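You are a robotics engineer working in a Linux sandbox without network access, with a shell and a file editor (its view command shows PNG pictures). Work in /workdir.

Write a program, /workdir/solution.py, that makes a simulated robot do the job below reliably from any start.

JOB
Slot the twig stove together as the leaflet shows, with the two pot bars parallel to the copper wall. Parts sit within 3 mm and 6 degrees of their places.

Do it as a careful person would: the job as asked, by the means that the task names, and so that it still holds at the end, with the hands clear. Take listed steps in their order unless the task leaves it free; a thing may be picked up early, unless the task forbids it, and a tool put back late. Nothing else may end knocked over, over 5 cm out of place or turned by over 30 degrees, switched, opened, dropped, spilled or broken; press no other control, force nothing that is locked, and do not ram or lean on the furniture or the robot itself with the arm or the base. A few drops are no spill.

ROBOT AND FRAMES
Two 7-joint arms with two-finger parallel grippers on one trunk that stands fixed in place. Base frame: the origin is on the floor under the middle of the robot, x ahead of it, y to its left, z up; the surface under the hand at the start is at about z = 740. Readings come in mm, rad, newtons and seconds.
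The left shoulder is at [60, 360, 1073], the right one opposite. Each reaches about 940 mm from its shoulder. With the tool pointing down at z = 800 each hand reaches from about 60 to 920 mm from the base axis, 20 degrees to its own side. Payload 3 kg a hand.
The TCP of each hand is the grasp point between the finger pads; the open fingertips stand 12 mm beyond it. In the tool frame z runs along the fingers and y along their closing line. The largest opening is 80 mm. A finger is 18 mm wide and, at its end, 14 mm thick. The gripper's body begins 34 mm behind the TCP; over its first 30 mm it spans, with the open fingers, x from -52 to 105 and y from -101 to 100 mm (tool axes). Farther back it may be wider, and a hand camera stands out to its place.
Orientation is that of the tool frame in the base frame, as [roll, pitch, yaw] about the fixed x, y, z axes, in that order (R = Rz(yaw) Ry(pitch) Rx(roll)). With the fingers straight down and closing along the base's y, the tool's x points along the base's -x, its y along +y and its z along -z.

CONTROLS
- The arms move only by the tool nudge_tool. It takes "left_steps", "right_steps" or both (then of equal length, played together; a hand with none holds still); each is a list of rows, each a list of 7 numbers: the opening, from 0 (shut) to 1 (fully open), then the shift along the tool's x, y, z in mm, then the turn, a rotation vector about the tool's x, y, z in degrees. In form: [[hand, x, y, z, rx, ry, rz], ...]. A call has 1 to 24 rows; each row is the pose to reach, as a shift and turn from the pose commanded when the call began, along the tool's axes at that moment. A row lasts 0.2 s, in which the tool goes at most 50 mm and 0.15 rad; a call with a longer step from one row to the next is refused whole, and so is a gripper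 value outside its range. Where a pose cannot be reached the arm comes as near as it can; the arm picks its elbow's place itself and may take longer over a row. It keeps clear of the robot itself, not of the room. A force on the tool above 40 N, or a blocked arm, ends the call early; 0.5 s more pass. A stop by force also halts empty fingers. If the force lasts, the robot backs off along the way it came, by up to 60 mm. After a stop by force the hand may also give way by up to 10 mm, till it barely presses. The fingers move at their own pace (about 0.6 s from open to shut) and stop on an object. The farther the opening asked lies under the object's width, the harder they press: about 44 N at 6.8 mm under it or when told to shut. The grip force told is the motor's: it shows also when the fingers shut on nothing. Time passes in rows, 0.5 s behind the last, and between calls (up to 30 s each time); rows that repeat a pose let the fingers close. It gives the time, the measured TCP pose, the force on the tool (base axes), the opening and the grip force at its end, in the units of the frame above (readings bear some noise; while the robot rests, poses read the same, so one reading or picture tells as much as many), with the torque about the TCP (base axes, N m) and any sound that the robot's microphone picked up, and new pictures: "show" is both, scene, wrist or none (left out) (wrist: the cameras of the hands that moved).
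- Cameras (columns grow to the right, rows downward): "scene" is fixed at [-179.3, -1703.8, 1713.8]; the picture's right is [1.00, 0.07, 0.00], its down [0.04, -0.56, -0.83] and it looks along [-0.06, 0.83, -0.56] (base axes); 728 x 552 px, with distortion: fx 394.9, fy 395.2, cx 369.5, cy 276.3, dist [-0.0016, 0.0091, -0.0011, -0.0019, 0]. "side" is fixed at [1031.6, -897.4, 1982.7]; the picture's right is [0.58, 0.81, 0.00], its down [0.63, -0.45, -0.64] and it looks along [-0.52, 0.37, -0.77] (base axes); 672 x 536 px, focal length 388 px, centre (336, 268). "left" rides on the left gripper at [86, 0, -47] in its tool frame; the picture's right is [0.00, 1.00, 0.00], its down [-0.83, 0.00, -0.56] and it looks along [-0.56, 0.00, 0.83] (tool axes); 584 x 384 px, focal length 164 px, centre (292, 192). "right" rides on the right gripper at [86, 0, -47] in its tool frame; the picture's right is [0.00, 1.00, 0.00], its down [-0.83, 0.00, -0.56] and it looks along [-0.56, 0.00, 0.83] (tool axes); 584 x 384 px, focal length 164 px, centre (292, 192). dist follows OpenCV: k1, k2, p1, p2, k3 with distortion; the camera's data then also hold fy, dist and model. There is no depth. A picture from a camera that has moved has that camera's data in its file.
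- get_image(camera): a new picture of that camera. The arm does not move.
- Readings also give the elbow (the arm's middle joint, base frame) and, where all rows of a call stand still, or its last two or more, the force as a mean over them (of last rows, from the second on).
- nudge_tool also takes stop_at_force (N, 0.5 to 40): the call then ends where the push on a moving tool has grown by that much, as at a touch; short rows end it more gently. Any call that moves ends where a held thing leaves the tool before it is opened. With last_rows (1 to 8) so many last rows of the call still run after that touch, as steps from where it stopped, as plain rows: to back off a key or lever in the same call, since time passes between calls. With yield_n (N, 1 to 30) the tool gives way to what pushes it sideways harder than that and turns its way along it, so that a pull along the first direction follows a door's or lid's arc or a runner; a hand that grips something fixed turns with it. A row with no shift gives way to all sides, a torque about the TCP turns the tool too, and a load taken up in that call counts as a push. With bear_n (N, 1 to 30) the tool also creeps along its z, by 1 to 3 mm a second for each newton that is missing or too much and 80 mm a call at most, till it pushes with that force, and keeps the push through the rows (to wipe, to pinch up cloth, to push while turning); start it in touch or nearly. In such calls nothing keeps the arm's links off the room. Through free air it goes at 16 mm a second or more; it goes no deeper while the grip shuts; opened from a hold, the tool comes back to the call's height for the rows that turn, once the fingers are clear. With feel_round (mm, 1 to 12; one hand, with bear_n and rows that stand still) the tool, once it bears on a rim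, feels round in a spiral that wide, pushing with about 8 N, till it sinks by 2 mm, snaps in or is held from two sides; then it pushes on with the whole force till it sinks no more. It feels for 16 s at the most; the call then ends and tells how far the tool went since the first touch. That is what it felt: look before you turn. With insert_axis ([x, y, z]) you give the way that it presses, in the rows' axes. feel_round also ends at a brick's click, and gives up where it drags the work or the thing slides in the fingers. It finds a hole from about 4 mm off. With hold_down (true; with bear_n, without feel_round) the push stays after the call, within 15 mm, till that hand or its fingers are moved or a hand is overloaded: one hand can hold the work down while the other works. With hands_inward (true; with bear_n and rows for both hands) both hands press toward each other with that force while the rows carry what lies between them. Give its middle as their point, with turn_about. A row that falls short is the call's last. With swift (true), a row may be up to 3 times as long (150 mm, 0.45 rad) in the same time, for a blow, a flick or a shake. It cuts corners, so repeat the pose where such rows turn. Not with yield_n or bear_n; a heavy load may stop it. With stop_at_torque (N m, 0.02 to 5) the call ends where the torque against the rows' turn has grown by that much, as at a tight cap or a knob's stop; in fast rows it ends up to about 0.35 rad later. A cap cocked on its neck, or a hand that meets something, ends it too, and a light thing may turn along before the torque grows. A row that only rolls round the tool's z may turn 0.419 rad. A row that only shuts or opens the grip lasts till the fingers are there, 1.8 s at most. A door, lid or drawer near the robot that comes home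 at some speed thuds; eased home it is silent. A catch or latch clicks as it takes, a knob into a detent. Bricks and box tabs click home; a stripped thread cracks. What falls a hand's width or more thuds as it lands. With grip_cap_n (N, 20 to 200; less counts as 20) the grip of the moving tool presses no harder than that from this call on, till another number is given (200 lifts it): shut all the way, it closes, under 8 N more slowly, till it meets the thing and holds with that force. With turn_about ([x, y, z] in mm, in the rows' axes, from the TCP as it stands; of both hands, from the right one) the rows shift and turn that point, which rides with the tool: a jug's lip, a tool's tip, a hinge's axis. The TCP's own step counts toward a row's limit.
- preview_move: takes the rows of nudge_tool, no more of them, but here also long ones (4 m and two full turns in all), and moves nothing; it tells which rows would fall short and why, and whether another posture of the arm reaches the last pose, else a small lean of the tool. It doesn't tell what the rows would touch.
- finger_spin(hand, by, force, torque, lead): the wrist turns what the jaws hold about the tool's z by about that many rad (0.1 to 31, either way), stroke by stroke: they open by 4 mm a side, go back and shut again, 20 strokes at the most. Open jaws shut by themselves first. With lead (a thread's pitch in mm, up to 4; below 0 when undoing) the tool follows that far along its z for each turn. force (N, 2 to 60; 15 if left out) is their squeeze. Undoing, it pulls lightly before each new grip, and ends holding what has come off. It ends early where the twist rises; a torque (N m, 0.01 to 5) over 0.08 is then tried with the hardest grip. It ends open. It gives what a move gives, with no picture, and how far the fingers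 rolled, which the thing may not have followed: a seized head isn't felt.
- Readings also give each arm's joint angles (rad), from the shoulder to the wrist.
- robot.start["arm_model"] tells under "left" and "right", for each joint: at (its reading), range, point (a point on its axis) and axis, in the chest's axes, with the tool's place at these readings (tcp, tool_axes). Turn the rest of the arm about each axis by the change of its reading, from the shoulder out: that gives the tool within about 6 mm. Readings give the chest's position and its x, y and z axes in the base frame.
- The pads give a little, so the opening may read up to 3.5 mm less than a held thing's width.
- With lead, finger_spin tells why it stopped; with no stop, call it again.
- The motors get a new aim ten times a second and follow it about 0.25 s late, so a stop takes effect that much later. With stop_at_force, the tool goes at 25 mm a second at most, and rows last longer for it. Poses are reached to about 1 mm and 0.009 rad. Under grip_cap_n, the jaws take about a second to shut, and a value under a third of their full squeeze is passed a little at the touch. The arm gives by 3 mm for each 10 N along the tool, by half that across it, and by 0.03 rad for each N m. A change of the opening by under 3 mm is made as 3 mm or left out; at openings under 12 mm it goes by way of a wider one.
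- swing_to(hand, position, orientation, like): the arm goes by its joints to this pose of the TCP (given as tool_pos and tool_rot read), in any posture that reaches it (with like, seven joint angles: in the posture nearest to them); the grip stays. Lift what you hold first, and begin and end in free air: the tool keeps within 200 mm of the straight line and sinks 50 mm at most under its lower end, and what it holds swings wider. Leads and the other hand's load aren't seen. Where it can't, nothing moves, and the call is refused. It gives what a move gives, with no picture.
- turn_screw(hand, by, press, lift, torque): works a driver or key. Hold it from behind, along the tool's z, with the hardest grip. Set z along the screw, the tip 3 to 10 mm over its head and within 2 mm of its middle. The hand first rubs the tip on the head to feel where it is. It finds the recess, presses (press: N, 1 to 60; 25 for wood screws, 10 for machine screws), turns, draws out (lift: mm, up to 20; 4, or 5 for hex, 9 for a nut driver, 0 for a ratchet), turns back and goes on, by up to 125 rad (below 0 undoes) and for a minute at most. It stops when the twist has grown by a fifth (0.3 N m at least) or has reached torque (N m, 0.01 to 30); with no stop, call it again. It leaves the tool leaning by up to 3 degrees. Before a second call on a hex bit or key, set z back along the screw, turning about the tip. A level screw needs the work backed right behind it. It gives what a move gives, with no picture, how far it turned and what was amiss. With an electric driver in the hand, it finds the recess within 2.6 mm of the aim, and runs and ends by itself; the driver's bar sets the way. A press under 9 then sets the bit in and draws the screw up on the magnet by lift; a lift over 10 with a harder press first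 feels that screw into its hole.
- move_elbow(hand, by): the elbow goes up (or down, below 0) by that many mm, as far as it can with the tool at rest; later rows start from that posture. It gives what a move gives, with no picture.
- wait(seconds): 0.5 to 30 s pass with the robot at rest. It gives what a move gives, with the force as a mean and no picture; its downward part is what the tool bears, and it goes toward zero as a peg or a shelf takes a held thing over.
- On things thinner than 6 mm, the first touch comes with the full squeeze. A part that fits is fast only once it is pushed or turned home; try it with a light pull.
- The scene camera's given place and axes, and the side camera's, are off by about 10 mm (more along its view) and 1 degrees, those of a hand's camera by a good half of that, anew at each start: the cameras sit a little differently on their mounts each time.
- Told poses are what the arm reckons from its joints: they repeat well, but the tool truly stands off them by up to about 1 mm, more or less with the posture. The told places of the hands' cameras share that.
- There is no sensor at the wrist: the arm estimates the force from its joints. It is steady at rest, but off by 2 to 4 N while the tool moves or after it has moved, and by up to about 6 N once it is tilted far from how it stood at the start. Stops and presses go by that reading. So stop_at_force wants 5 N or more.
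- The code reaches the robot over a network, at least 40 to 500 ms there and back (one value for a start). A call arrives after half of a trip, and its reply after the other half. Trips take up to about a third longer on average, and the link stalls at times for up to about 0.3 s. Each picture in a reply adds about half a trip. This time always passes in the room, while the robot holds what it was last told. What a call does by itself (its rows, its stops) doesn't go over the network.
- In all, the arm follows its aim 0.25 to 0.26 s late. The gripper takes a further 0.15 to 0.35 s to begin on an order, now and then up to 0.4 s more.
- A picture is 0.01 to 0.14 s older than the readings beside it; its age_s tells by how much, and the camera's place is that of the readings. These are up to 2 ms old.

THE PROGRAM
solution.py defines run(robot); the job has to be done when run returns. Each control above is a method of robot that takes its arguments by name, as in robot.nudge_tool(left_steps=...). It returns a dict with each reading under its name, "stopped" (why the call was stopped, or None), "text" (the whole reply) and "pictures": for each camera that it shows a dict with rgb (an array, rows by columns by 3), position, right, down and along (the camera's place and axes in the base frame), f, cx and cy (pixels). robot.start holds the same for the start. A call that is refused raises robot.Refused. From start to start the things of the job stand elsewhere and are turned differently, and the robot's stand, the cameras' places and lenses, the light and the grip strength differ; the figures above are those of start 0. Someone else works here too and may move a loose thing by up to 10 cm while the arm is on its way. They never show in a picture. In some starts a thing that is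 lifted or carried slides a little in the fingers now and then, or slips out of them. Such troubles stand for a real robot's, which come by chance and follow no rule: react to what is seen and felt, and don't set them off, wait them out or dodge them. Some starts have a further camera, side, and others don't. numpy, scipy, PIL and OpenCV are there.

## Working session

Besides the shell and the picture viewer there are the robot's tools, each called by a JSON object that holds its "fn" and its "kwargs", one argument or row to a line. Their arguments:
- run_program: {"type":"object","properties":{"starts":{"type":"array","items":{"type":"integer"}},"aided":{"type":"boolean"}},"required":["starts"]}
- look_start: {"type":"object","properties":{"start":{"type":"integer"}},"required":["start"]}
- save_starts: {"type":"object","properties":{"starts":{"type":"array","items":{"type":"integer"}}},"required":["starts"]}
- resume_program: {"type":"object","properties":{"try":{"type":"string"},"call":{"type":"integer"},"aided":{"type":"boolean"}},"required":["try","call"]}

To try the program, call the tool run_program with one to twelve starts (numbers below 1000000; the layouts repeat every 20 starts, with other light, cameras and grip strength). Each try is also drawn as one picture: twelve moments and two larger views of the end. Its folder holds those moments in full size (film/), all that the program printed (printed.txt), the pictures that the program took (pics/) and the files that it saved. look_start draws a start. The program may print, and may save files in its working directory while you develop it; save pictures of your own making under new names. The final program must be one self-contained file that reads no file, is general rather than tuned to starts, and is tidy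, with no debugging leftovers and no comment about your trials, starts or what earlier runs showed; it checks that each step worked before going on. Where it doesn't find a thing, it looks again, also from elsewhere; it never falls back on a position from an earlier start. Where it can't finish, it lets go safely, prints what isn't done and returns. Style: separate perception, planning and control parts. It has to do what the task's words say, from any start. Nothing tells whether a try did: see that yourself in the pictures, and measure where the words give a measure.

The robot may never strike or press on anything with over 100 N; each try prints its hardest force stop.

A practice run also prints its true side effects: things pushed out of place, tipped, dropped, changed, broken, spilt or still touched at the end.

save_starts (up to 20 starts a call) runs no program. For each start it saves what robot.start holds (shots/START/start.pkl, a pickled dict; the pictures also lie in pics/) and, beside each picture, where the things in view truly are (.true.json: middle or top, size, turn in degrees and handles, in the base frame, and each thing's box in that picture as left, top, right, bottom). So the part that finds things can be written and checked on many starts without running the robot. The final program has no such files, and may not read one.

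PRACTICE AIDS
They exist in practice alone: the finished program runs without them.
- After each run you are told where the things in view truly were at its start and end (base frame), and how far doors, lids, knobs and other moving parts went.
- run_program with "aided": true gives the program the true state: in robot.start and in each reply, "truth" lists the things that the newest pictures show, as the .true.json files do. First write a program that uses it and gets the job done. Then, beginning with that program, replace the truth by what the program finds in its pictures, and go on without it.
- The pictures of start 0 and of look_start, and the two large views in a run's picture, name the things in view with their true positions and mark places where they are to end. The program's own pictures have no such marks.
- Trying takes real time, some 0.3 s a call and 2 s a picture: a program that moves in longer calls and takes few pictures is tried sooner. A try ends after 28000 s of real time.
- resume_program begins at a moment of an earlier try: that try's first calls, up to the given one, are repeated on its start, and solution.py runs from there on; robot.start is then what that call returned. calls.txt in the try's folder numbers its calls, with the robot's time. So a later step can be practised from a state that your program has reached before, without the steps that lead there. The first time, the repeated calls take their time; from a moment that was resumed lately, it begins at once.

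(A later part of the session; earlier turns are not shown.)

```bash
cd /workdir; cat src/10_model.py src/20_shapes.py
```

```text
"""Slots the twig stove together with the two arms.

The steps are the leaflet's: fire basket, four posts, three vented walls, the
copper wall, the top frame and the two pot bars.  The file has five parts:
the model (shapes of the kit and of the hands), perception (fits these shapes
to the hand cameras' pictures), planning (grasps and clear paths), control
(arm moves) and the job itself.  Lengths are in mm and angles in degrees.
"""
import itertools
from contextlib import suppress
from dataclasses import dataclass, replace
from typing import NamedTuple

import cv2
import numpy as np
from scipy.spatial import cKDTree
from scipy.spatial.transform import Rotation


# =============================================================================
# Model: geometry helpers
# =============================================================================

X, Y, Z = np.eye(3)
SIGNS = (-1, 1)
CORNERS = tuple(itertools.product(SIGNS, SIGNS))


def turn(vector):
    """Rotation matrix of a rotation vector."""
    return cv2.Rodrigues(np.radians(np.asarray(vector, float)))[0]


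def turn_vector(matrix):
    return Rotation.from_matrix(matrix).as_rotvec(degrees=True)


def compose(place, rotation):
    result = np.eye(4)
    result[:3, :3], result[:3, 3] = rotation, place
    return result


def pose(place=(0, 0, 0), vector=(0, 0, 0)):
    return compose(place, turn(vector))


def inverse(a):
    return compose(-a[:3, 3] @ a[:3, :3], a[:3, :3].T)


def apply(a, points):
    return np.asarray(points, float) @ a[:3, :3].T + a[:3, 3]


def shifted(a, by):
    return compose(a[:3, 3] + by, a[:3, :3])


def leaning(a, by):
    """The pose, turned where it stands by a rotation vector in the base frame."""
    return compose(a[:3, 3], turn(by) @ a[:3, :3])


def as_pose(six):
    return pose(six[:3], six[3:])


def as_six(a):
    return np.r_[a[:3, 3], turn_vector(a[:3, :3])]


def distance(a, b):
    """How far two poses are apart: (mm, degrees)."""
    cosine = (np.sum(a[:3, :3] * b[:3, :3]) - 1) / 2
    return np.linalg.norm(a[:3, 3] - b[:3, 3]), np.degrees(np.arccos(np.clip(cosine, -1, 1)))


def unit(vector):
    return vector / max(np.linalg.norm(vector), 1e-9)


def square_to(vector, axis):
    """The direction of what is left of a vector without its part along the axis."""
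    return unit(vector - axis * (vector @ axis))


def wrap(angle):
    return (angle + 180) % 360 - 180


def heading(vector):
    return np.degrees(np.arctan2(vector[1], vector[0]))


def swing(a, b):
    """Rotation vector of the least turn that takes direction a to direction b."""
    axis = np.cross(a, b)
    return unit(axis) * np.degrees(np.arctan2(np.linalg.norm(axis), a @ b))


class Boxes:
    """A set of oriented boxes, which stands for solid things."""

    def __init__(self, centres=(), axes=(), halves=()):
        self.centres = np.reshape(centres, (-1, 3)).astype(float)
        self.axes = np.reshape(axes, (-1, 3, 3)).astype(float)
        self.halves = np.reshape(halves, (-1, 3)).astype(float)

    @classmethod
    def spanning(cls, *ranges):
        """Upright boxes, each given as (x0, x1, y0, y1, z0, z1)."""
        ends = np.reshape(ranges, (-1, 3, 2))
        return cls(ends.mean(2), [np.eye(3)] * len(ends), np.ptp(ends, axis=2) / 2)

    @classmethod
    def beam(cls, a, b, half):
        """A square beam from one point to another, with one pair of faces upright."""
        side = unit(np.cross(Z, b - a))
        return cls((a + b) / 2, np.c_[unit(b - a), side, np.cross(unit(b - a), side)],
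                   (np.linalg.norm(b - a) / 2, half, half))

    def __add__(self, other):
        return Boxes(np.r_[self.centres, other.centres], np.r_[self.axes, other.axes],
                     np.r_[self.halves, other.halves])

    def at(self, a):
        return Boxes(apply(a, self.centres), a[:3, :3] @ self.axes, self.halves)

    def grown(self, by):
        return Boxes(self.centres, self.axes, self.halves + by)

    def reach(self):
        """Half the extent of each box along the base axes."""
        return np.einsum("nij,nj->ni", abs(self.axes), self.halves)

    def lowest(self):
        return (self.centres - self.reach())[:, 2].min()

    def highest(self):
        return (self.centres + self.reach())[:, 2].max()

    def gap(self, other, enough=50.0):
        """Least distance to the other set (a lower bound; below 0 if they overlap)."""
        apart = abs(self.centres[:, None] - other.centres) - self.reach()[:, None] - other.reach()
        i, j = np.nonzero(apart.max(2) < enough)
        if not len(i):
            return enough
        a, b = self.axes[i].transpose(0, 2, 1), other.axes[j].transpose(0, 2, 1)
        crossed = np.cross(a[:, :, None], b[:, None]).reshape(-1, 9, 3)
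        size = np.linalg.norm(crossed, axis=2, keepdims=True)
        ways = np.concatenate([a, b, np.where(size > 1e-3, crossed / (size + 1e-12), a[:, :1])], 1)
        gaps = (abs(ways @ (self.centres[i] - other.centres[j])[..., None])
                - abs(ways @ self.axes[i]) @ self.halves[i][..., None]
                - abs(ways @ other.axes[j]) @ other.halves[j][..., None])
        return min(enough, gaps.max(1).min())

    def hide(self, eye, points, grow=-0.15):
        """Which of the points cannot be seen from the eye."""
        rays, offsets, halves = points - eye, self.centres - eye, self.halves + grow
        along = rays @ offsets.T / np.linalg.norm(rays, axis=1)[:, None]
        i, j = np.nonzero((offsets ** 2).sum(1) - along ** 2 < (halves ** 2).sum(1))
        ways = np.einsum("ni,nij->nj", rays[i], self.axes[j]) + 1e-9
        middles = np.einsum("ni,nij->nj", offsets, self.axes)[j]
        a, b = (middles - halves[j]) / ways, (middles + halves[j]) / ways
        enter, leave = np.minimum(a, b).max(1), np.maximum(a, b).min(1)
        hidden = np.zeros(len(points), bool)
        hidden[i[(0 < enter) & (enter < np.minimum(leave, 1))]] = True
        return hidden


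# =============================================================================
# Model: the kit and the hands
# =============================================================================

PITCH = 54.0          # from the stove's middle to a post, along each side
PLATE_TOP = 12.0      # heights on the stove, from under the pan's feet
SOCKET_TOP = 32.0
POST_LENGTH = 102.0   # without its pin
WALL_HEIGHT = 81.0
BAR_HEIGHT = 23.4
COLLAR_TOP = 18.5     # heights on the frame
NOTCH_FLOOR = 6.5
BAR_REST = 3.5
NOTCH_OFFSET = 22.0
BOARD_HALF = (149.3, 379.5)
BOARD_THICKNESS = 9.0
TABLE_HEIGHT = 740.0
UPRIGHT, ON_ITS_SIDE, UPSIDE_DOWN = 0 * X, 90 * X, 180 * X


class Shape:
    """A kind of part: its solid, points along its edges, and the turns that leave it alike.

    Its origin is in the middle of its underside, as it stands in the stove.
    """

    def __init__(self, name, turns=1):
        self.name = name
        self.alike = [pose(vector=Z * 360 * k / turns) for k in range(turns)]
        self.rests = [UPRIGHT]    # the ways in which it can lie on a flat surface
        self.solid = Boxes()
        self.points = np.zeros((0, 3))
        self.tangents = np.zeros((0, 3))

    def nearest_alike(self, place, other):
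        """Of the poses that look like this one, the one that is turned most like the other."""
        return min((place @ turned for turned in self.alike), key=lambda alike: distance(alike, other)[1])

    def mismatch(self, place, other):
        """The farthest that any point of the shape is moved between two poses."""
        moves = apply(self.nearest_alike(place, other), self.points) - apply(other, self.points)
        return np.linalg.norm(moves, axis=1).max()

    @property
    def middle(self):
        return Z * self.solid.highest() / 2

    def lying(self, rests, tilts=(0,)):
        """Its poses on a surface: each way of resting, tilted to each side, unless it looks like another."""
        poses = []
        for rest, tilt, axis in itertools.product(rests, tilts, (X, Y, -X, -Y)):
            turned = pose(vector=tilt * axis) @ pose(vector=rest) @ pose(-self.middle)
            if all((turned @ alike)[2, :3] @ other[2, :3] < 0.999 for other in poses for alike in self.alike):
                poses.append(shifted(turned, -Z * self.solid.at(turned).lowest()))
        return poses

    def headings(self, rest, step):
        """A way of lying, turned to every heading that looks different; no point moves by over a step."""
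        repeats = sum(np.allclose((rest @ turned)[2, :3], rest[2, :3], atol=1e-6) for turned in self.alike)
        count = np.ceil(24 / repeats * max(1, self.mismatch(pose(vector=15 * Z) @ rest, rest) / step / 1.5))
        return [pose(vector=Z * 360 / repeats * k / count) @ rest for k in np.arange(count)]

    def include(self, other, place):
        self.solid += other.solid.at(place)
        self.add_edge(apply(place, other.points), other.tangents @ place[:3, :3].T)

    def block(self, *ranges):
        self.solid += Boxes.spanning(ranges)

    def tube(self, x, y, outer, inner, z0, z1):
        (ox, oy), (ix, iy) = np.broadcast_to(outer, 2), np.broadcast_to(inner, 2)
        for s in SIGNS:
            self.block(x + s * ix, x + s * ox, y - oy, y + oy, z0, z1)
            self.block(x - ox, x + ox, y + s * iy, y + s * oy, z0, z1)

    def round_tube(self, outer, inner, z0, z1, staves=16):
        half = outer * np.pi / staves
        for k in range(staves):
            stave = Boxes.spanning((inner - 0.3, outer - 0.6, -half, half, z0, z1))
            self.solid += stave.at(pose(vector=Z * 360 * k / staves))

    def add_edge(self, points, tangents):
        self.points = np.r_[self.points, points]
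        self.tangents = np.r_[self.tangents, np.broadcast_to(tangents, points.shape)]

    def line(self, a, b, spacing=4.0):
        way = np.subtract(b, a)
        count = max(1, round(np.linalg.norm(way) / spacing))
        self.add_edge(a + np.outer((np.arange(count) + 0.75) / (count + 0.5), way), unit(way))

    def rectangle(self, x, y, z, half, spacing=4.0):
        hx, hy = np.broadcast_to(half, 2)
        for s in SIGNS:
            self.line((x - hx, y + s * hy, z), (x + hx, y + s * hy, z), spacing)
            self.line((x + s * hx, y - hy, z), (x + s * hx, y + hy, z), spacing)

    def uprights(self, x, y, z0, z1, half):
        hx, hy = np.broadcast_to(half, 2)
        for i, j in CORNERS:
            self.line((x + i * hx, y + j * hy, z0), (x + i * hx, y + j * hy, z1))

    def profile(self, corners, half_thickness):
        """The edges of an upright plate, from the (x, z) corners of its right half."""
        corners = corners + [(-x, z) for x, z in reversed(corners)]
        for (x0, z0), (x1, z1) in zip(corners, np.roll(corners, 1, axis=0)):
            self.line((x0, -half_thickness / 2, z0), (x0, half_thickness / 2, z0), 0.5)
            for y in (-half_thickness, half_thickness):
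                self.line((x0, y, z0), (x1, y, z1))

    def circle(self, centre, radius, count, u=X, v=Y):
        angles = np.arange(count) * 2 * np.pi / count
        cos, sin = np.cos(angles)[:, None], np.sin(angles)[:, None]
        self.add_edge(centre + radius * (cos * u + sin * v), cos * v - sin * u)


def make_pan():
    shape = Shape("ash pan", 4)
    shape.block(-72, 72, -72, 72, PLATE_TOP - 2, PLATE_TOP)
    shape.block(-60, 60, -60, 60, 0, PLATE_TOP)
    for z in (PLATE_TOP - 1.8, PLATE_TOP - 0.6):
        shape.rectangle(0, 0, z, 72.1)
    for x, y in np.multiply(CORNERS, PITCH):
        shape.tube(x, y, 11.2, 9.7, PLATE_TOP - 1, SOCKET_TOP)
        shape.uprights(x, y, PLATE_TOP, SOCKET_TOP, 11.2)
        for z, half in ((SOCKET_TOP - 0.3, 11.2), (SOCKET_TOP, 9.7), (PLATE_TOP, 11.2)):
            shape.rectangle(x, y, z, half, 5)
    shape.round_tube(39, 37, PLATE_TOP - 1, 16)
    for radius, z in itertools.product((38.8, 37.2), (PLATE_TOP, 16)):
        shape.circle(Z * z, radius, 32)
    return shape


def make_basket():
    shape = Shape("fire basket", 24)
    shape.rests += [ON_ITS_SIDE, UPSIDE_DOWN]
    shape.round_tube(35.8, 34.4, 0, 33.6)
    for yaw in (0, 30, 60):
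        shape.solid += Boxes.spanning((-25, 25, -25, 25, 0, 2)).at(pose(vector=Z * yaw))
    for radius, z in ((35.8, 33.6), (34.4, 33.6), (35.8, 0.3)):
        shape.circle(Z * z, radius, 48)
    return shape


def make_post():
    shape = Shape("corner post", 4)
    shape.rests.append(ON_ITS_SIDE)
    shape.block(-8, 8, -8, 8, 1.5, POST_LENGTH)
    shape.block(-3.3, 3.3, -3.3, 3.3, POST_LENGTH, POST_LENGTH + 8)
    shape.uprights(0, 0, 2, POST_LENGTH, 8)
    shape.rectangle(0, 0, 1.5, 8, 2)
    shape.circle(Z * (POST_LENGTH + 10), 1.5, 8)
    for face, s in itertools.product(shape.alike, SIGNS):
        shape.line(*apply(face, [(8, s * 1.3, 6), (8, s * 1.3, 92)]), 10)
        shape.line(*apply(face, [(8, s * 2.85, POST_LENGTH), (8, s * 8, POST_LENGTH)]), 1.3)
        shape.line(*apply(face, [(8, s * 2.85, POST_LENGTH), (4, s * 2.85, POST_LENGTH)]))
    return shape


def make_wall(name):
    shape = Shape(name, 2)
    shape.alike += [turned @ pose(Z * WALL_HEIGHT, 180 * X) for turned in shape.alike]
    shape.rests.append(ON_ITS_SIDE)
    shape.block(-49.3, 49.3, -1, 1, 3, WALL_HEIGHT - 3)
    shape.block(-46.4, 46.4, -1, 1, 0, WALL_HEIGHT)
    shape.profile([(46.4, 0), (49.3, 3), (49.3, WALL_HEIGHT - 3), (46.4, WALL_HEIGHT)], 1)
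    return shape


def make_vented_wall():
    shape = make_wall("vented wall")
    for x, y, z in itertools.product(range(-30, 31, 15), SIGNS, (14, WALL_HEIGHT - 14)):
        shape.circle(np.array([x, y, z]), 3.3, 6, X, Z)
    return shape


def make_copper_wall():
    shape = make_wall("copper wall")
    middle = WALL_HEIGHT / 2
    for y, s in CORNERS:
        shape.line((-18, y, middle + 21 * s), (18, y, middle + 21 * s))
        shape.line((27 * s, y, middle - 13), (27 * s, y, middle + 13))
    return shape


def make_frame():
    """The pot bars lie along its x, in the notches of the collar."""
    shape = Shape("top frame", 2)
    shape.tube(0, 0, 63.85, 40, 0.4, 2.4)
    shape.tube(0, 0, 42.5, 40, 0, NOTCH_FLOOR)
    for z, half, spacing in ((2.4, 63.85, 5), (0.4, 63.85, 5), (0.4, 40, 5), (3.1, 42.5, 8)):
        shape.rectangle(0, 0, z, half, spacing)
    near, far = NOTCH_OFFSET - 2.6, NOTCH_OFFSET + 2.6
    for s in SIGNS:
        shape.block(-42.5, 42.5, s * 40, s * 42.5, 0, COLLAR_TOP)
        for y0, y1 in ((-42.5, -far), (-near, near), (far, 42.5)):
            shape.block(s * 40, s * 42.5, y0, y1, 0, COLLAR_TOP)
            for half in (40, 42.5):
                shape.line((s * half, y0 + 2, COLLAR_TOP), (s * half, y1 - 2, COLLAR_TOP), 5)
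        for half in (40, 42.5):
            shape.line((-half, s * half, COLLAR_TOP), (half, s * half, COLLAR_TOP), 5)
    for i, j in CORNERS:
        shape.circle(np.array([i * PITCH, j * PITCH, 1.2]), 4.2, 10)
    return shape


def make_bar():
    """Its two feet straddle the collar."""
    shape = Shape("pot bar", 2)
    shape.rests.append(ON_ITS_SIDE)
    shape.block(-55, 55, -2, 2, 3, BAR_HEIGHT)
    for s in SIGNS:
        shape.block(s * 43.5, s * 58, -2, 2, 0, BAR_HEIGHT - 3)
    shape.profile([(43.5, 3), (43.5, 0), (58, 0), (58, BAR_HEIGHT - 3), (55, BAR_HEIGHT)], 2)
    return shape


PAN, BASKET, POST, FRAME = make_pan(), make_basket(), make_post(), make_frame()
VENTED_WALL, COPPER_WALL, BAR = make_vented_wall(), make_copper_wall(), make_bar()
WALLS = (VENTED_WALL, COPPER_WALL)

# The board's holders: the kinds of part that each takes, and that part's pose on the board.
HOLDERS = ([((POST,), pose((-95, -135 - 60 * k, 0))) for k in range(4)]
           + [(WALLS, pose((-90 + 65 * k, 280, 0), -90 * Z)) for k in range(4)]
           + [((BAR,), pose((50, -285 - 55 * k, 0))) for k in range(2)])


def make_board():
    """Its origin is on its top; its x points away from the robot."""
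    shape = Shape("board")
    shape.rectangle(0, 0, 0, BOARD_HALF, 12)
    for kinds, place in HOLDERS:
        x, y = place[:2, 3]
        half, height = {POST: ((15, 15), 14), BAR: ((65.5, 8.3), 8)}.get(kinds[0], ((7.4, 57), 14))
        shape.tube(x, y, half, np.subtract(half, 5), 0, height)
        for z in (0, height):
            shape.rectangle(x, y, z, half, 8)
    return shape


BOARD = make_board()

# In the board's frame: the board and the table; the bench to their right, the wall to their left,
# and the room that the leaflet may take up behind the board.
GROUND = Boxes.spanning((-150, 150, -380, 380, -40, 0), (-215, 400, -570, 570, -60, -BOARD_THICKNESS))
SURROUNDINGS = (GROUND + Boxes.spanning((-400, 600, -900, -560, -700, 150), (-1200, 600, 555, 900, -700, 900))
                + Boxes.spanning((0, 200, -360, 360, 0, 310)).at(pose((165, 0, -BOARD_THICKNESS), 25 * Y)))

# The hand in its tool frame: body, back, camera, the camera's stalk and wrist.
HAND_BODY = Boxes.spanning((-23, 23, -101, 101, -64, -35), (-32, 32, -104, 104, -108, -64),
                           (-52, -23, -17, 17, -82, -35))
HAND_CAMERA = Boxes.spanning((72, 108, -15, 15, -74, -34), (50, 72, -9, 9, -80, -58), (23, 50, -9, 9, -92, -68))
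WRIST = Boxes.spanning((-46, 46, -46, 46, -265, -108))
CAMERA_MOUNT = compose((86, 0, -47), turn(-34.25 * Y) @ turn(90 * Z))
FULL_OPENING = 80.0
SIDES = ("left", "right")
OTHER = {"left": "right", "right": "left"}
OUTWARD = {"left": 1, "right": -1}
SHOULDERS = {side: np.array([60.0, 360.0 * OUTWARD[side], 1073.0]) for side in SIDES}


def fingers(opening):
    y = opening / 2
    return Boxes.spanning(*[(-9, 9, s * y, s * (y + 14), -10, 11) for s in SIGNS],
                          *[(-11, 11, s * (y + 4), s * (y + 26), -36, -10) for s in SIGNS])


def finger_pads(opening):
    """The edges of the dark pads that the hand's own camera sees."""
    shape = Shape("finger pads")
    for s in SIGNS:
        face, back = s * opening / 2, s * (opening / 2 + 9.15)
        shape.line((9, back, -2.5), (9, back, 8.5), 1.5)
        shape.line((7, back, -4.5), (-7, back, -4.5), 2)
        shape.line((9, face + s, 9.7), (9, back - s, 9.7), 1.2)
        shape.line((-9, face, -4.95), (-9, back - 2 * s, -4.95), 1.2)
    return shape


def hand_solid(opening):
    return HAND_BODY + HAND_CAMERA + WRIST + (Boxes() if opening is None else fingers(opening))


@dataclass(eq=False)
class Seat:
    """A part's place on the stove."""
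    shape: Shape
    pose: np.ndarray    # in the pan's frame, whose x points away from the robot
    depth: float        # how far over its place the part first meets the stove
    guided: float       # and from how far over it the stove guides it home


def leaflet_steps():
    """The seats, step by step.  The copper wall faces the robot and the bars run along it."""
    across = -90 * Z
    top = PLATE_TOP + POST_LENGTH
    groove = top - SOCKET_TOP
    return [
        [Seat(BASKET, pose(Z * PLATE_TOP), 4, 2.2)],
        [Seat(POST, pose((-i * PITCH, j * PITCH, PLATE_TOP)), SOCKET_TOP - PLATE_TOP, 13) for i, j in CORNERS],
        [Seat(VENTED_WALL, pose((PITCH, 0, SOCKET_TOP), across), groove, 18)]
        + [Seat(VENTED_WALL, pose((0, s * PITCH, SOCKET_TOP)), groove, 18) for s in SIGNS],
        [Seat(COPPER_WALL, pose((-PITCH, 0, SOCKET_TOP), across), groove, 18)],
        [Seat(FRAME, pose(Z * top, across), 10, 3)],
        [Seat(BAR, pose((-s * NOTCH_OFFSET, 0, top + BAR_REST), across), COLLAR_TOP - BAR_REST, 5) for s in SIGNS],
    ]
```

```bash
cd /workdir; cat src/50_plan.py src/60_control.py
```

```text
# =============================================================================
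# Planning: what the arms can reach, and the ways between poses
# =============================================================================

POINTING_DOWN = np.diag([-1.0, 1.0, -1.0])
UPPER_ARM, FOREARM, FOREARM_KINK = 326.6, 392.8, 12.1
WRIST_BACK, WRIST_ASIDE = 207.0, 88.0    # from the TCP to the wrist's middle
FULL_STRETCH = 716.0
ROLL_MIDDLE = {"left": -45, "right": 45}
ROLL_RANGE = 150
HEADROOM = 22.0
FREE_PACE, CARRY_PACE = 40.0, 25.0    # mm a row


class Posture:
    """How an arm stands, elbow up, with its tool at a pose."""

    def __init__(self, side, tool):
        self.tool, axis = tool, tool[:3, 2]
        self.flange = tool[:3, 3] - WRIST_BACK * axis
        outward = square_to(self.flange - SHOULDERS[side], axis)
        self.wrist = self.flange - WRIST_ASIDE * outward
        line = self.wrist - SHOULDERS[side]
        self.stretch = np.linalg.norm(line)
        ahead, up = unit(line), square_to(Z, unit(line))
        dip = np.arccos(min(1, (self.stretch ** 2 + FOREARM ** 2 - UPPER_ARM ** 2) / (2 * self.stretch * FOREARM)))
        self.elbow = self.wrist - FOREARM * (np.cos(dip) * ahead - np.sin(dip) * up)
        forearm = turn(np.cross(up, ahead) * FOREARM_KINK) @ unit(self.wrist - self.elbow)
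        self.bend = np.linalg.norm(swing(forearm, axis)) * np.sign(forearm @ outward)
        zero = unit(square_to(forearm, axis) + outward)
        self.roll = wrap(np.degrees(np.arctan2(-zero @ tool[:3, 1], -zero @ tool[:3, 0])) - ROLL_MIDDLE[side])
        self.inward = -heading(line) * OUTWARD[side]
        self.lean = swing(-Z, axis)
        about = heading(line) + ROLL_MIDDLE[side] + self.roll
        self.yaw = about + wrap(heading(turn(-self.lean) @ -tool[:3, 0]) - about)

    @property
    def strain(self):
        """A cost that grows toward the arm's limits; infinite beyond them."""
        if not (270 < self.stretch < FULL_STRETCH and abs(self.roll) < ROLL_RANGE and 5 < self.bend < 150):
            return np.inf
        excess = np.array([self.stretch - 670, 400 - self.stretch, abs(self.roll) - 110, 30 - self.bend, self.inward - 35])
        return np.maximum(excess, 0) @ (0.8, 0.1, 0.4, 1.5, 2)

    def solid(self, opening):
        middle = (self.elbow + self.wrist) / 2
        return (hand_solid(opening).at(self.tool) + Boxes.beam(2 * self.wrist - self.flange, self.flange, 50)
                + Boxes.beam(middle, self.wrist, 65) + Boxes.beam(self.elbow, middle, 90))


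def pointing(place, yaw, pitch=0):
    """A tool pose: fingers down, camera looking toward the heading, pitched up toward it."""
    return compose(place, turn(Z * yaw) @ turn(-Y * pitch) @ POINTING_DOWN)


def drawn_in(side, tool):
    """The pose, moved toward the shoulder as far as is needed to bring it into reach."""
    back = unit((SHOULDERS[side] - tool[:3, 3]) * (1, 1, 0))
    return shifted(tool, 1.1 * back * max(0, Posture(side, tool).stretch - FULL_STRETCH + 1))


def leg(side, a, b, pace):
    """Poses from a to b, a row apart, turning the way round that the wrist allows."""
    first, last = Posture(side, a), Posture(side, b)
    yaw, lean = last.yaw - first.yaw, last.lean - first.lean
    if distance(a, b)[1] < 20:
        yaw = wrap(yaw)
    rows = int(max(distance(a, b)[0] / pace, np.hypot(yaw, np.linalg.norm(lean)) / 7)) + 1
    return [compose(a[:3, 3] + share * (b[:3, 3] - a[:3, 3]),
                    turn(first.lean + share * lean) @ turn(Z * (first.yaw + share * yaw)) @ POINTING_DOWN)
            for share in np.arange(1, rows + 1) / rows]


def route(side, start, goal, load, ceiling):
    """Up, across above everything, and down.  The load is what the hand carries, in the tool's frame, or None.

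    An empty hand points straight down while it turns far, since turning it aslant swings the elbow out.
    """
    moving, pace = hand_solid(FULL_OPENING) + (load or Boxes()), CARRY_PACE if load else FREE_PACE

    def raised(tool):
        return drawn_in(side, shifted(tool, Z * max(0, ceiling - moving.at(tool).lowest())))

    first, last = Posture(side, raised(start)), Posture(side, raised(goal))
    stops = [first.tool, last.tool]
    if not load and abs(first.roll - last.roll) > 30:
        third = (last.tool[:3, 3] - first.tool[:3, 3]) / 3
        stops[1:1] = pointing(first.tool[:3, 3] + third, first.yaw), pointing(last.tool[:3, 3] - third, last.yaw)
    across = [raised(tool) for a, b in zip(stops, stops[1:]) for tool in leg(side, a, b, pace)]
    rise, fall = leg(side, start, stops[0], pace), leg(side, across[-1], goal, pace)
    return rise + rise[-1:] + across + across[-1:] + fall


def passes(side, path, other_arm):
    return all(Posture(side, tool).solid(None).gap(other_arm) > 25 for tool in path)


# =============================================================================
# Planning: grips, and places to look from
# =============================================================================

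@dataclass(eq=False)
class Grip:
    pose: np.ndarray    # the tool's, in the part's frame
    width: float
    cost: float

    def opening(self, play):
        return min(FULL_OPENING, self.width + 2 * play)


def grips_at(place, width, tilts, yaw=0, cost=0, rise=0):
    """Grips from above, tilted about the closing line.  Rise keeps a tilted finger's corner as high."""
    return [Grip(pointing(place + Z * rise * abs(tilt) / 90, yaw, tilt), width, cost + abs(tilt)) for tilt in tilts]


def side_grips(place, width, tilts, yaw):
    """Grips on a part that lies on its side; the place is given as it lies."""
    return [Grip(pose(vector=-ON_ITS_SIDE) @ grip.pose, width, grip.cost)
            for turned in (yaw, yaw + 180) for grip in grips_at(place, width, tilts, turned)]


TILTS = range(-40, 41, 10)
WALL_GRIPS = grips_at((0, 0, WALL_HEIGHT - 9), 2, TILTS)
GRIPS = {
    PAN: [grip for s in SIGNS for grip in grips_at((-PITCH, s * PITCH, 28), 22.4, (0, 15, 30), rise=9)],
    BASKET: grips_at((0, 0, 24), 72, TILTS),
    POST: grips_at((0, 0, 88), 16, range(-60, 61, 10)),
    VENTED_WALL: WALL_GRIPS,
    COPPER_WALL: WALL_GRIPS,
    FRAME: [grip for yaw in (0, 90) for s in SIGNS
            for grip in grips_at(turn(Z * yaw) @ (0, s * 41.25, 17.5), 2.5, TILTS, yaw, rise=9)],
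    BAR: [grip for x in (0, -20, 20) for grip in grips_at((x, 0, 26.5), 4, TILTS, cost=abs(x), rise=6)],
}
SIDE_GRIPS = {
    POST: [grip for z in (18, 36, 54) for grip in side_grips((0, -z, 7), 16, TILTS[::2], 90)],
    BAR: [grip for x in (-47, -30, 30, 47) for grip in side_grips((x, -11, 10), 20.4 + 3 * (abs(x) > 35), [0], 0)],
}
PICK_PLAY, RELEASE_PLAY = 9.0, 5.0    # between an open finger and the part
LOOK_HEIGHT = 45.0     # of the open hand over its grip, and
HOVER_HEIGHT = 22.0    # of a carried part over its seat's mouth, when they are measured
MEETING_APPROACH = 140.0


@dataclass(eq=False)
class Transfer:
    """How one hand takes a part to its seat."""
    side: str
    part: Part
    seat: Seat
    grip: Grip
    source: np.ndarray    # the part's pose, of those that look alike
    target: np.ndarray    # its pose when seated, in the pan's frame
    lean: np.ndarray      # how the fingers tip it in its slot, where it stands too far away otherwise
    relay: "Transfer" = None    # how the other hand takes it over, where this one cannot seat it

    @property
    def grasp(self):
        return leaning(self.source, self.lean) @ self.grip.pose


class Planner:
    def __init__(self, scene):
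        self.scene = scene

    def obstacles(self, without=None):
        return self.scene.solids(without) + SURROUNDINGS.at(self.scene.board)

    def route(self, side, start, goal, carried=None):
        load = carried and carried.part.shape.solid.at(inverse(carried.grip.pose))
        return route(side, start, goal, load, self.scene.solids(carried and carried.part).highest() + HEADROOM)

    def rest_pose(self, side, back=0):
        """Over the near side of the board's own end, out of the other arm's way."""
        return pointing((520 - back, self.scene.board[1, 3] + 400 * OUTWARD[side], 1020 + back), 0)

    def resting_arm(self, side):
        return Posture(side, self.rest_pose(side)).solid(None).grown(25)

    def hover_pose(self, transfer):
        seated = self.scene.pan @ transfer.target @ transfer.grip.pose
        return shifted(seated, Z * (transfer.seat.depth + HOVER_HEIGHT))

    def survey_poses(self, side, lap):
        """Looks at the hand's own half of the board, turned and tilted enough to calibrate its camera."""
        if self.scene.board is None:
            return [pointing((480 + 60 * lap, 180 * OUTWARD[side], 1150), 0, 10)]
        looks = ((-60, 190, 230, -30, 25), (-30, 190, 190, -100, 0), (-30, 230, 190, 45, 0), (-90, 180, 230, -60, -12))
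        return [drawn_in(side, self.scene.board @ pointing((x - 40 * lap, OUTWARD[side] * y, z + 30 * lap),
                                                           OUTWARD[side] * (yaw - 15 * lap), pitch))
                for x, y, z, yaw, pitch in looks]

    @staticmethod
    def best_hold(side, shape, place, grip, lift, play, obstacles):
        """The cheapest of a part's alike poses for this grip, and its cost."""
        rated = []
        for alike in (place @ turned for turned in shape.alike):
            tool = alike @ grip.pose
            if tool[2, 2] < 0.1:
                low, high = Posture(side, tool), Posture(side, shifted(tool, Z * lift))
                rated.append((max(low.strain, high.strain) + 0.03 * abs(low.yaw), alike, low))
        best = np.inf, None
        for cost, alike, posture in sorted(rated, key=lambda item: item[0]):
            if cost >= best[0]:
                break
            body_gap = posture.solid(None).gap(obstacles, 15)
            finger_gap = fingers(grip.opening(play)).at(posture.tool).gap(obstacles, 4)
            if body_gap > 2 and finger_gap > -1:
                best = min(best, (cost + 15 - body_gap + 3 * (4 - finger_gap), alike), key=lambda item: item[0])
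        return best

    def placings(self, side, seat, pan, obstacles):
        """The grips with which a hand can seat a part: the cost, the grip and the part's pose on the pan."""
        for grip in GRIPS[seat.shape]:
            cost, target = self.best_hold(side, seat.shape, pan @ seat.pose, grip, seat.depth + HEADROOM,
                                          RELEASE_PLAY, obstacles)
            if cost < np.inf:
                yield cost + grip.cost, grip, inverse(pan) @ target

    def transfers(self, seat, parts, pan, tip):
        """The ways to bring one of the parts to the seat, each with its merit."""
        for side in SIDES:
            around = {part: self.obstacles(part) + self.resting_arm(OTHER[side]) for part in parts}
            placings = self.placings(side, seat, pan, around[parts[0]])
            for (placing, grip, target), part in itertools.product(placings, parts):
                lean = tip * part.pose[:3, 0] * np.sign((part.pose[:3, 3] - SHOULDERS[side]) @ part.pose[:3, 1])
                picking, source = self.best_hold(side, part.shape, leaning(part.pose, lean), grip, 50, PICK_PLAY,
                                                 around[part])
                crossing = max(0, (pan[1, 3] - part.pose[1, 3]) * OUTWARD[side])
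                if picking < np.inf:
                    yield (-(picking + placing + 0.15 * crossing),
                           Transfer(side, part, seat, grip, leaning(source, -lean), target, lean))

    def relays(self, first, placings):
        """The ways for the other hand to take a part over in mid-air, each with its merit."""
        side = OTHER[first.side]
        middle = pose(self.scene.board[:3, 3] * (1, 0.5, 1) + (-80, 0, 280))
        for tilt, yaw in itertools.product((30, 45), range(0, 360, 30)):
            meeting = middle @ pose(vector=X * tilt * OUTWARD[first.side]) @ pose(vector=Z * yaw)
            giving = Posture(first.side, meeting @ first.grip.pose)
            giver = giving.solid(first.grip.width)
            for placing, grip, target in placings if giving.strain < np.inf else ():
                taking = Posture(side, meeting @ grip.pose)
                gap = taking.solid(grip.opening(PICK_PLAY)).gap(giver, 30)
                if taking.strain < np.inf and gap > 8:
                    slant = (giving.lean @ giving.lean + taking.lean @ taking.lean) / 100
                    yield (2 * gap - placing - giving.strain - taking.strain - slant,
                           Transfer(side, first.part, first.seat, grip, meeting, target, 0 * X))

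    def handovers(self, seat, part):
        """The ways to lift a fallen part with one hand and seat it with the other, each with its merit."""
        for side in SIDES:
            around = self.obstacles(part)
            placings = list(self.placings(OTHER[side], seat, self.scene.pan, around + self.resting_arm(side)))
            for grip in SIDE_GRIPS.get(part.shape, ()):
                picking, source = self.best_hold(side, part.shape, part.pose, grip, 50, PICK_PLAY,
                                                 around + self.resting_arm(OTHER[side]))
                first = Transfer(side, part, seat, grip, source, None, 0 * X)
                for merit, relay in self.relays(first, placings) if picking < np.inf else ():
                    yield merit - picking - grip.cost, replace(first, relay=relay)

    def transfer(self, seat, parts, pan):
        """The easiest way to bring one of the parts to the seat; None if no hand can."""
        for tip in (0, 3, 5, 7) if seat.shape in WALLS else (0,):
            for best in best_first(self.transfers(seat, parts, pan, tip)):
                return best
        return None

    def next_transfer(self, seats):
        """The transfer to the first of the seats that can be filled, of a fallen part if any; or None."""
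        parts = self.scene.parts_for(seats[0])
        relayed = (best for part in parts if part.fallen for seat in seats
                   for best in best_first(self.handovers(seat, part)))
        direct = (self.transfer(seat, parts, self.scene.pan) for seat in seats)
        return next(filter(None, itertools.chain(relayed, direct)), None)

    def shortfall(self, seats):
        """How much nearer the stove has to stand for the hands to reach all these seats."""
        for nearer in range(0, 46, 5):
            pan = shifted(self.scene.pan, -X * nearer)
            if all(self.transfer(seat, self.scene.parts_for(seat), pan) for seat in seats if seat.pose[0, 3] > 0):
                return nearer
        return 0

    def stove_grips(self, nearer):
        """The ways to draw the pan nearer, best first: the hand, the grip and the tool's pose."""
        obstacles, rated = self.obstacles(), []
        for side, grip in itertools.product(SIDES, GRIPS[PAN]):
            cost, pan = self.best_hold(side, PAN, self.scene.pan, grip, 50, RELEASE_PLAY,
                                       obstacles + self.scene.loose_solids().at(pose(X * nearer)))
            if cost < np.inf:
                rated.append((-cost - grip.cost, (side, grip, pan @ grip.pose)))
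        return best_first(rated)

    def viewpoint(self, transfer):
        """Where the open hand looks at a part before it grips: over it, and a little beside a thin plate."""
        over = shifted(transfer.grasp, Z * LOOK_HEIGHT)
        inward = over[:3, 1] * np.sign((SHOULDERS[transfer.side] - over[:3, 3]) @ over[:3, 1])
        for aside in (25, -25) if transfer.part.shape in (*WALLS, BAR) else ():
            posture = Posture(transfer.side, shifted(over, aside * inward))
            if posture.strain < np.inf and posture.solid(FULL_OPENING).gap(self.obstacles()) > 10:
                return posture.tool
        return over

    def lookouts(self, side, point, line, near, least):
        """Poses from which a hand's camera sees a point, best first: close by, and looking along a line.

        The length of the line is how much farther away it is worth going for that.
        """
        obstacles = self.obstacles() + self.resting_arm(OTHER[side])
        bearing, rated = heading(point - SHOULDERS[side]), []
        height = max(point[2] + 90, self.scene.board[2, 3] + 195)
        for yaw, away, higher in itertools.product(bearing + np.arange(-75, 76, 15), range(least, 391, 30), (0, 60)):
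            way = turn(Z * yaw) @ X
            tool = pointing((*(point - away * way)[:2], height + higher), yaw, 15) @ pose(-CAMERA_MOUNT[:3, 3])
            posture = Posture(side, tool)
            if posture.strain < np.inf and posture.solid(FULL_OPENING).gap(obstacles) > 20:
                rated.append((-away - 2 * higher + abs(way @ line) - 3 * posture.strain
                              - 0.1 * distance(tool, near)[0], tool))
        return best_first(rated)

    def lookout(self, transfer, here, working_arm):
        """Where the free hand sees the part over its seat from the side, without being in the way; or None."""
        side, free, hover = transfer.side, OTHER[transfer.side], self.hover_pose(transfer)
        work = self.route(side, transfer.grasp, hover, transfer)
        work += leg(side, hover, shifted(hover, -Z * (transfer.seat.depth + HOVER_HEIGHT)), 30)
        middle = apply(hover @ inverse(transfer.grip.pose), transfer.part.shape.points.mean(0))
        return next((tool for tool in self.lookouts(free, middle, 150 * hover[:3, 1], here, 210)
                     if passes(side, work[::-1], Posture(free, tool).solid(FULL_OPENING))
                     and passes(free, self.route(free, here, tool), working_arm)), None)

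    def round_tour(self, side, point):
        """Poses from which a hand's camera sees a point from three sides."""
        bearing = heading(point - SHOULDERS[side])
        return [tool for yaw in (-60, 0, 60)
                for tool in self.lookouts(side, point, turn(Z * (bearing + yaw)) @ X * 700, pose(point), 90)[:1]]


# =============================================================================
# Control
# =============================================================================

ROWS_PER_CALL = 23


class Setback(Exception):
    """A step did not go as planned; it may be tried again."""


class Arms:
    """Moves the arms along poses in the base frame, and keeps the last readings."""

    def __init__(self, robot):
        self.robot = robot
        self.readings = robot.start
        self.openings = dict.fromkeys(SIDES, FULL_OPENING)
        self.pressing = {}    # the commanded pose of a hand that something holds back

    def tool(self, side):
        rotation = Rotation.from_euler("xyz", self.readings[f"{side}_tool_rot"]).as_matrix()
        return compose(self.readings[f"{side}_tool_pos"], rotation)

    def width(self, side):
        return self.readings[f"{side}_width"]

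    def holds(self, side, width):
        return self.openings[side] < width and max(0.6, width - 3.5) < self.width(side) < width + 2.5

    def solid(self, side):
        return Posture(side, self.tool(side)).solid(self.width(side))

    def picture(self, side):
        return self.robot.get_image(camera=side)["pictures"][side]

    def call(self, control, **arguments):
        try:
            self.readings = control(**arguments)
        except self.robot.Refused as refusal:
            raise Setback(f"a move was refused ({refusal})") from refusal

    def send(self, paths, **options):
        """One call with a row for each pose.  Tells whether it ended at the touch that was asked for."""
        steps = {}
        for side, path in paths.items():
            origin = inverse(self.pressing.pop(side, self.tool(side)))
            steps[f"{side}_steps"] = [[self.openings[side] / FULL_OPENING, *as_six(origin @ tool).tolist()]
                                      for tool in path]
        self.call(self.robot.nudge_tool, **steps, **options)
        stopped = self.readings["stopped"]
        if stopped and "as was asked" not in stopped:
            raise Setback(stopped)
        return bool(stopped)

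    def follow(self, paths):
        """Moves one hand, or both together, through free air."""
        rows = max(map(len, paths.values()))
        for first in range(0, rows, ROWS_PER_CALL):
            numbers = [*range(first, min(rows, first + ROWS_PER_CALL))]
            piece = {side: [path[min(k, len(path) - 1)] for k in numbers + numbers[-1:]] for side, path in paths.items()}
            self.send(piece)
            for side, path in piece.items():
                if np.any(np.greater(distance(self.tool(side), path[-1]), (9, 1.5))):
                    raise Setback(f"the {side} arm fell short of its aim")

    def step_to(self, side, goal):
        self.follow({side: leg(side, self.tool(side), goal, 15)})

    def feel_to(self, side, goal, force):
        """Moves slowly and stops at a touch.  Tells whether there was one."""
        touched = self.send({side: leg(side, self.tool(side), goal, 10)}, stop_at_force=force)
        if not touched and distance(self.tool(side), goal)[0] > 1.8:
            self.pressing[side] = goal
        return touched

    def set_opening(self, side, opening):
        self.openings[side] = float(opening)
        self.send({side: [self.tool(side)] * 3})

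    def raise_elbow(self, side):
        """Brings an elbow that has drifted sideways back up, so that the arm keeps to its own room."""
        for _ in range(3):
            if np.linalg.norm(self.readings[f"{side}_elbow"] - Posture(side, self.tool(side)).elbow) > 45:
                self.call(self.robot.move_elbow, hand=side, by=80)
```

```bash
cd /workdir; cat src/30_vision.py
```

```text
# =============================================================================
# Perception: fitting shapes to the edges in pictures
# =============================================================================

# How far a pose may be off, along and about its own axes.
CERTAIN = (1e-3,) * 6
AS_TOLD = (0.7, 0.7, 0.7, 0.12, 0.12, 0.12)
AS_MOUNTED = (6, 6, 6, 0.7, 0.7, 0.7)
LYING_FLAT = (3, 3, 0.2, 0.1, 0.1, 2)
IN_A_SLOT = (0.8, 0.8, 1, 1.5, 1.5, 1)
ANYHOW = (3, 3, 3, 5, 5, 5)

COARSE_TO_FINE = (6, 4, 2.5, 1.5)    # px, how far from the model an edge is sought
FROM_AFAR, FINE = (8, 6) + COARSE_TO_FINE, (3, 2, 1.5)
DIRECTIONS = 8


def sample(image, pixels):
    return cv2.remap(image, np.float32(pixels), None, cv2.INTER_CUBIC)


class Body:
    """Something with a pose that pictures may correct."""

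    def __init__(self, place, doubt, shape=None):
        self.prior = self.pose = place
        self.doubt = np.array(doubt, float)
        self.shape = shape
        self.in_view = 0.0    # points of its outline that the last pictures should show; far ones count less
        self.support = 0.0    # the share of them that they do show

    @property
    def solid(self):
        return self.shape.solid.at(self.pose)


class Trace(NamedTuple):
    """A shape's edge points as a view should show them."""
    points: np.ndarray
    pixels: np.ndarray
    normals: np.ndarray
    depths: np.ndarray
    outline: np.ndarray    # whether the point stands against something other than the shape itself

    def only(self, chosen):
        return Trace(*(values[chosen] for values in self))

    def crowding(self):
        """How far a parallel edge is where the picture blurs the two into one.  The outline wins."""
        a, b = cKDTree(self.pixels).query_pairs(7, output_type="ndarray").T
        a, b = np.r_[a, b], np.r_[b, a]
        alignment = np.sum(self.normals[a] * self.normals[b], axis=1, keepdims=True)
        across = (self.normals[a] + alignment * self.normals[b]) / 2
        apart = abs(np.sum((self.pixels[a] - self.pixels[b]) * across, axis=1))
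        apart *= (apart < 3) & (abs(alignment[:, 0]) > 0.97)
        result = np.zeros(len(self.pixels))
        np.maximum.at(result, a, apart * np.where(self.outline[a], 0.3, np.where(self.outline[b], 10, 1)))
        return result


class View:
    """A hand camera's picture, with the pose that it was taken from."""

    def __init__(self, picture, tool, opening, mount, hands):
        self.tool, self.mount, self.hands = Body(tool, AS_TOLD, finger_pads(opening)), mount, hands.grown(2.5)
        self.focal = picture["f"]
        self.centre = np.array([picture["cx"], picture["cy"]]) - 0.5
        self.image = cv2.GaussianBlur(np.float32(picture["rgb"]), (0, 0), 0.6)
        self.size = np.array(self.image.shape[1::-1])
        self.slopes = [cv2.Sobel(self.image, -1, *order, scale=1 / 8) for order in ((1, 0), (0, 1))]
        self.faintest = max(1.5, 3 * np.median(np.linalg.norm(self.slopes[0], axis=2)))
        self.unexplained = np.ones(self.image.shape[:2], np.float32)
        self.edge_maps = {}

    @property
    def camera(self):
        return self.tool.pose @ self.mount.pose

    def as_told(self, place):
        """A pose in the room, as this camera's arm would reckon it."""
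        return self.tool.prior @ inverse(self.tool.pose) @ place

    def project(self, points):
        local = apply(inverse(self.camera), points)
        depths = np.maximum(local[..., 2], 1e-3)
        return local[..., :2] * (self.focal / depths)[..., None] + self.centre, depths

    def shows(self, points, solids):
        pixels, depths = self.project(points)
        shown = (depths > 25) & np.all((pixels > 5) & (pixels < self.size - 6), axis=1)
        shown[shown] = ~solids.hide(self.camera[:3, 3], points[shown])
        return shown

    def trace(self, shape, place, scenery, stride=1):
        solid, eye = shape.solid.at(place), self.camera[:3, 3]
        in_the_way = scenery if shape is self.tool.shape else scenery + solid + self.hands
        shown = stride * np.flatnonzero(self.shows(apply(place, shape.points[::stride]), in_the_way))
        points, tangents = apply(place, shape.points[shown]), shape.tangents[shown] @ place[:3, :3].T
        pixels, depths = self.project(points)
        ways = self.project(points + tangents)[0] - pixels
        lengths = np.linalg.norm(ways, axis=1) + 1e-9
        aside = np.cross(points - eye, tangents)
        aside *= 0.5 / (np.linalg.norm(aside, axis=1, keepdims=True) + 1e-9)
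        backed = [solid.hide(eye, eye + 5 * (points + s * aside - eye), 0.1) for s in SIGNS]
        trace = Trace(shape.points[shown], pixels, ways[:, ::-1] * (1, -1) / lengths[:, None], depths,
                      ~np.all(backed, axis=0))
        return trace.only(lengths * depths > 0.25 * self.focal)

    def discount(self, known):
        """Marks the edges of the known things, which are no evidence of anything else."""
        trace = self.trace(known, pose(), Boxes())
        halves = 5 * trace.normals[:, ::-1] * (1, -1) * (self.focal / trace.depths)[:, None]
        strokes = np.int32(16 * np.stack([trace.pixels - halves, trace.pixels + halves], axis=1))
        self.unexplained = cv2.polylines(np.ones_like(self.unexplained), list(strokes), False, 0, 2, shift=4)
        self.edge_maps = {}

    def wipe_grain(self):
        """Takes out the edges that are as faint as the wood's grain."""
        contrast = np.linalg.norm(np.hypot(*self.slopes), axis=2) / (np.linalg.norm(self.image, axis=2) + 10)
        clear = cv2.dilate(np.uint8(contrast > 0.04), None)
        self.slopes, self.edge_maps = [slope * clear[..., None] for slope in self.slopes], {}

    def seek_edges(self, trace, radius):
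        """The offset and strength of the best edge along each normal; strength 0 where there is none."""
        if not len(trace.pixels):
            return np.zeros((2, 0))
        steps = np.arange(-radius - 0.5, radius + 0.6, 0.5)
        grid = trace.pixels[:, None] + steps[:, None] * trace.normals[:, None]
        dx, dy = (sample(slope, grid) for slope in self.slopes)
        nx, ny = np.float32(trace.normals.T[:, :, None, None])
        across, along = np.linalg.norm(dx * nx + dy * ny, axis=2), np.linalg.norm(dy * nx - dx * ny, axis=2)
        before, here, after = across[:, :-2], across[:, 1:-1], across[:, 2:]
        peaks = (here >= before) & (here > after) & (here > np.maximum(self.faintest, 1.5 * along[:, 1:-1]))
        merit = peaks * np.sqrt(here) * np.exp(-(steps[1:-1] / radius) ** 2)
        best = np.arange(len(merit)), merit.argmax(1)
        bend = np.minimum(before[best] - 2 * here[best] + after[best], -1e-6)
        return steps[best[1] + 1] + 0.25 * (before[best] - after[best]) / bend, here[best] * peaks[best]

    def edge_map(self, slack):
        """For each direction and pixel, how much more than by chance an edge lies within the slack."""
        if slack not in self.edge_maps:
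            channel = np.hypot(*self.slopes).argmax(2)[..., None]
            dx, dy = (np.take_along_axis(slope, channel, 2)[..., 0] / self.faintest for slope in self.slopes)
            edges = cv2.Canny(np.int16(100 * dx), np.int16(100 * dy), 100, 200, L2gradient=True) * self.unexplained > 0
            maps = []
            for angle in np.arange(DIRECTIONS) * np.pi / DIRECTIONS:
                facing = abs(dx * np.cos(angle) + dy * np.sin(angle)) > 0.92 * np.hypot(dx, dy)
                away = cv2.distanceTransform(np.uint8(~(edges & facing)), cv2.DIST_L2, 3)
                near = np.exp(-np.minimum(away / slack, 5) ** 2)
                maps.append(near - cv2.blur(near, (8 * slack + 9,) * 2) / 2)
            self.edge_maps[slack] = np.pad(np.array(maps)[:, 1:-1, 1:-1], ((0, 0), (1, 1), (1, 1)))
        return self.edge_maps[slack]

    def rate_shifts(self, shape, place, scenery, shifts, step):
        """How well the shape's outline meets the picture's edges at each shift: a sum and its count."""
        trace = self.trace(shape, place, scenery, len(shape.points) // 300 + 1)
        trace = trace.only(trace.outline | (step < 2))
        if not len(trace.points):
            return 0, 0
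        slack = int(np.clip(np.ceil(0.7 * step * self.focal / trace.depths.mean()), 1, 8))
        facing = np.rint(np.arctan2(*trace.normals.T[::-1]) / np.pi * DIRECTIONS).astype(int) % DIRECTIONS
        x, y, z = (np.float32(apply(inverse(self.camera) @ place, trace.points).T[:, None])
                   + np.float32((shifts @ self.camera[:3, :3]).T[..., None]))
        zoom = np.float32(self.focal) / np.maximum(z, 1)
        columns, rows = (np.clip(values * zoom + float(middle + 0.5), 0, int(size - 1)).astype(int)
                         for values, middle, size in zip((x, y), self.centre, self.size))
        return self.edge_map(slack)[facing, rows, columns].sum(1), len(facing)


class Match:
    """A body's edge points, each paired with the edge that a view shows near it."""

    def __init__(self, view, body, scenery, radius):
        self.view, self.body, self.radius = view, body, radius
        trace = view.trace(body.shape, body.pose, scenery)
        offsets, strengths = view.seek_edges(trace, radius)
        found = (strengths > 0) & (trace.outline | (radius <= FINE[0]))
        columns, rows = np.rint(trace.pixels).astype(int).T
        telling = trace.outline * view.unexplained[rows, columns] * np.minimum(1, view.focal / trace.depths)
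        self.in_view, self.confirmed = telling.sum(), telling @ (found & (abs(offsets) < 1))
        self.trace = trace.only(found)
        self.targets = self.trace.pixels + offsets[found, None] * self.trace.normals
        self.variances = (0.2 + (view.faintest / strengths[found]) ** 2 + trace.crowding()[found] ** 2
                          + (0.4 * view.focal / self.trace.depths) ** 2)

    def linearised(self):
        """Residuals, their weights, and their slopes by the poses of body, tool and mount."""
        view, camera, normals = self.view, self.view.camera, self.trace.normals
        points = apply(self.body.pose, self.trace.points)
        pixels, depths = view.project(points)
        residuals = np.sum((pixels - self.targets) * normals, axis=1)
        pulls = np.c_[view.focal * normals, np.sum((view.centre - pixels) * normals, axis=1)]
        pulls = pulls / depths[:, None] @ camera[:3, :3].T
        slopes = [sign * part @ frame[:3, :3]
                  for sign, frame in ((1, self.body.pose), (-1, view.tool.pose), (-1, camera))
                  for part in (pulls, np.radians(np.cross(points - frame[:3, 3], pulls)))]
        weights = 1 / (self.variances + (3 * residuals / self.radius) ** 2)
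        return residuals, weights, np.hstack(slopes)


def adjust(views, bodies, scenery, radii, cameras=True):
    """Corrects the bodies and the cameras' poses, each within its doubt, till the edges agree."""
    unknowns = list(dict.fromkeys(bodies + [body for view in views if cameras for body in (view.tool, view.mount)]))
    columns = {body: np.arange(6) + 6 * k for k, body in enumerate(unknowns)}
    stiffness = np.concatenate([body.doubt for body in unknowns]) ** -2.0
    for radius in radii:
        matches = [Match(view, view.tool, Boxes(), min(radius, 2.5)) for view in views if cameras]
        for body in bodies:
            others = sum((other.solid for other in bodies if other is not body), scenery)
            matches += [Match(view, body, others, radius) for view in views]
        for _ in range(3):
            normal = np.diag(stiffness)
            pull = stiffness * np.concatenate([as_six(inverse(body.prior) @ body.pose) for body in unknowns])
            for match in matches:
                residuals, weights, slopes = match.linearised()
                own = np.concatenate([columns[body] for body in (match.body, match.view.tool, match.view.mount)
                                      if body in columns])
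                slopes = slopes[:, :len(own)]
                np.add.at(normal, np.ix_(own, own), slopes.T * weights @ slopes)
                np.add.at(pull, own, slopes.T @ (weights * residuals))
            for body, step in zip(unknowns, np.linalg.solve(normal, -pull).reshape(-1, 6)):
                body.pose = body.pose @ as_pose(step)
    for body in bodies:
        body.in_view = sum(match.in_view for match in matches if match.body is body)
        body.support = sum(match.confirmed for match in matches if match.body is body) / (body.in_view + 6)


def fit(views, shape, place, doubt, scenery, radii=COARSE_TO_FINE):
    body = Body(place, doubt, shape)
    adjust(views, [body], scenery, radii, cameras=False)
    return body


def scan(views, shape, places, scenery, shifts, step):
    """Each of the poses at the shift that suits it best, with its merit."""
    for place in places:
        sums, counts = zip(*(view.rate_shifts(shape, place, scenery, shifts, step) for view in views))
        if sum(counts):
            merits = sum(sums) / (sum(counts) + 30)
            yield merits.max(), shifted(place, shifts[merits.argmax()])


def best_first(rated):
    return [item for _, item in sorted(rated, key=lambda pair: -pair[0])]


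def lattice(half, step, u=X, v=Y, levels=(0,)):
    """Points that cover a rectangle of the given half sides, at each of some levels over its plane."""
    counts = np.ceil(np.broadcast_to(half, 2) / step - 0.5)
    ticks = [step * np.arange(-count, count + 1) for count in counts]
    return np.array(list(itertools.product(*ticks, levels))) @ np.array([u, v, np.cross(u, v)])
```

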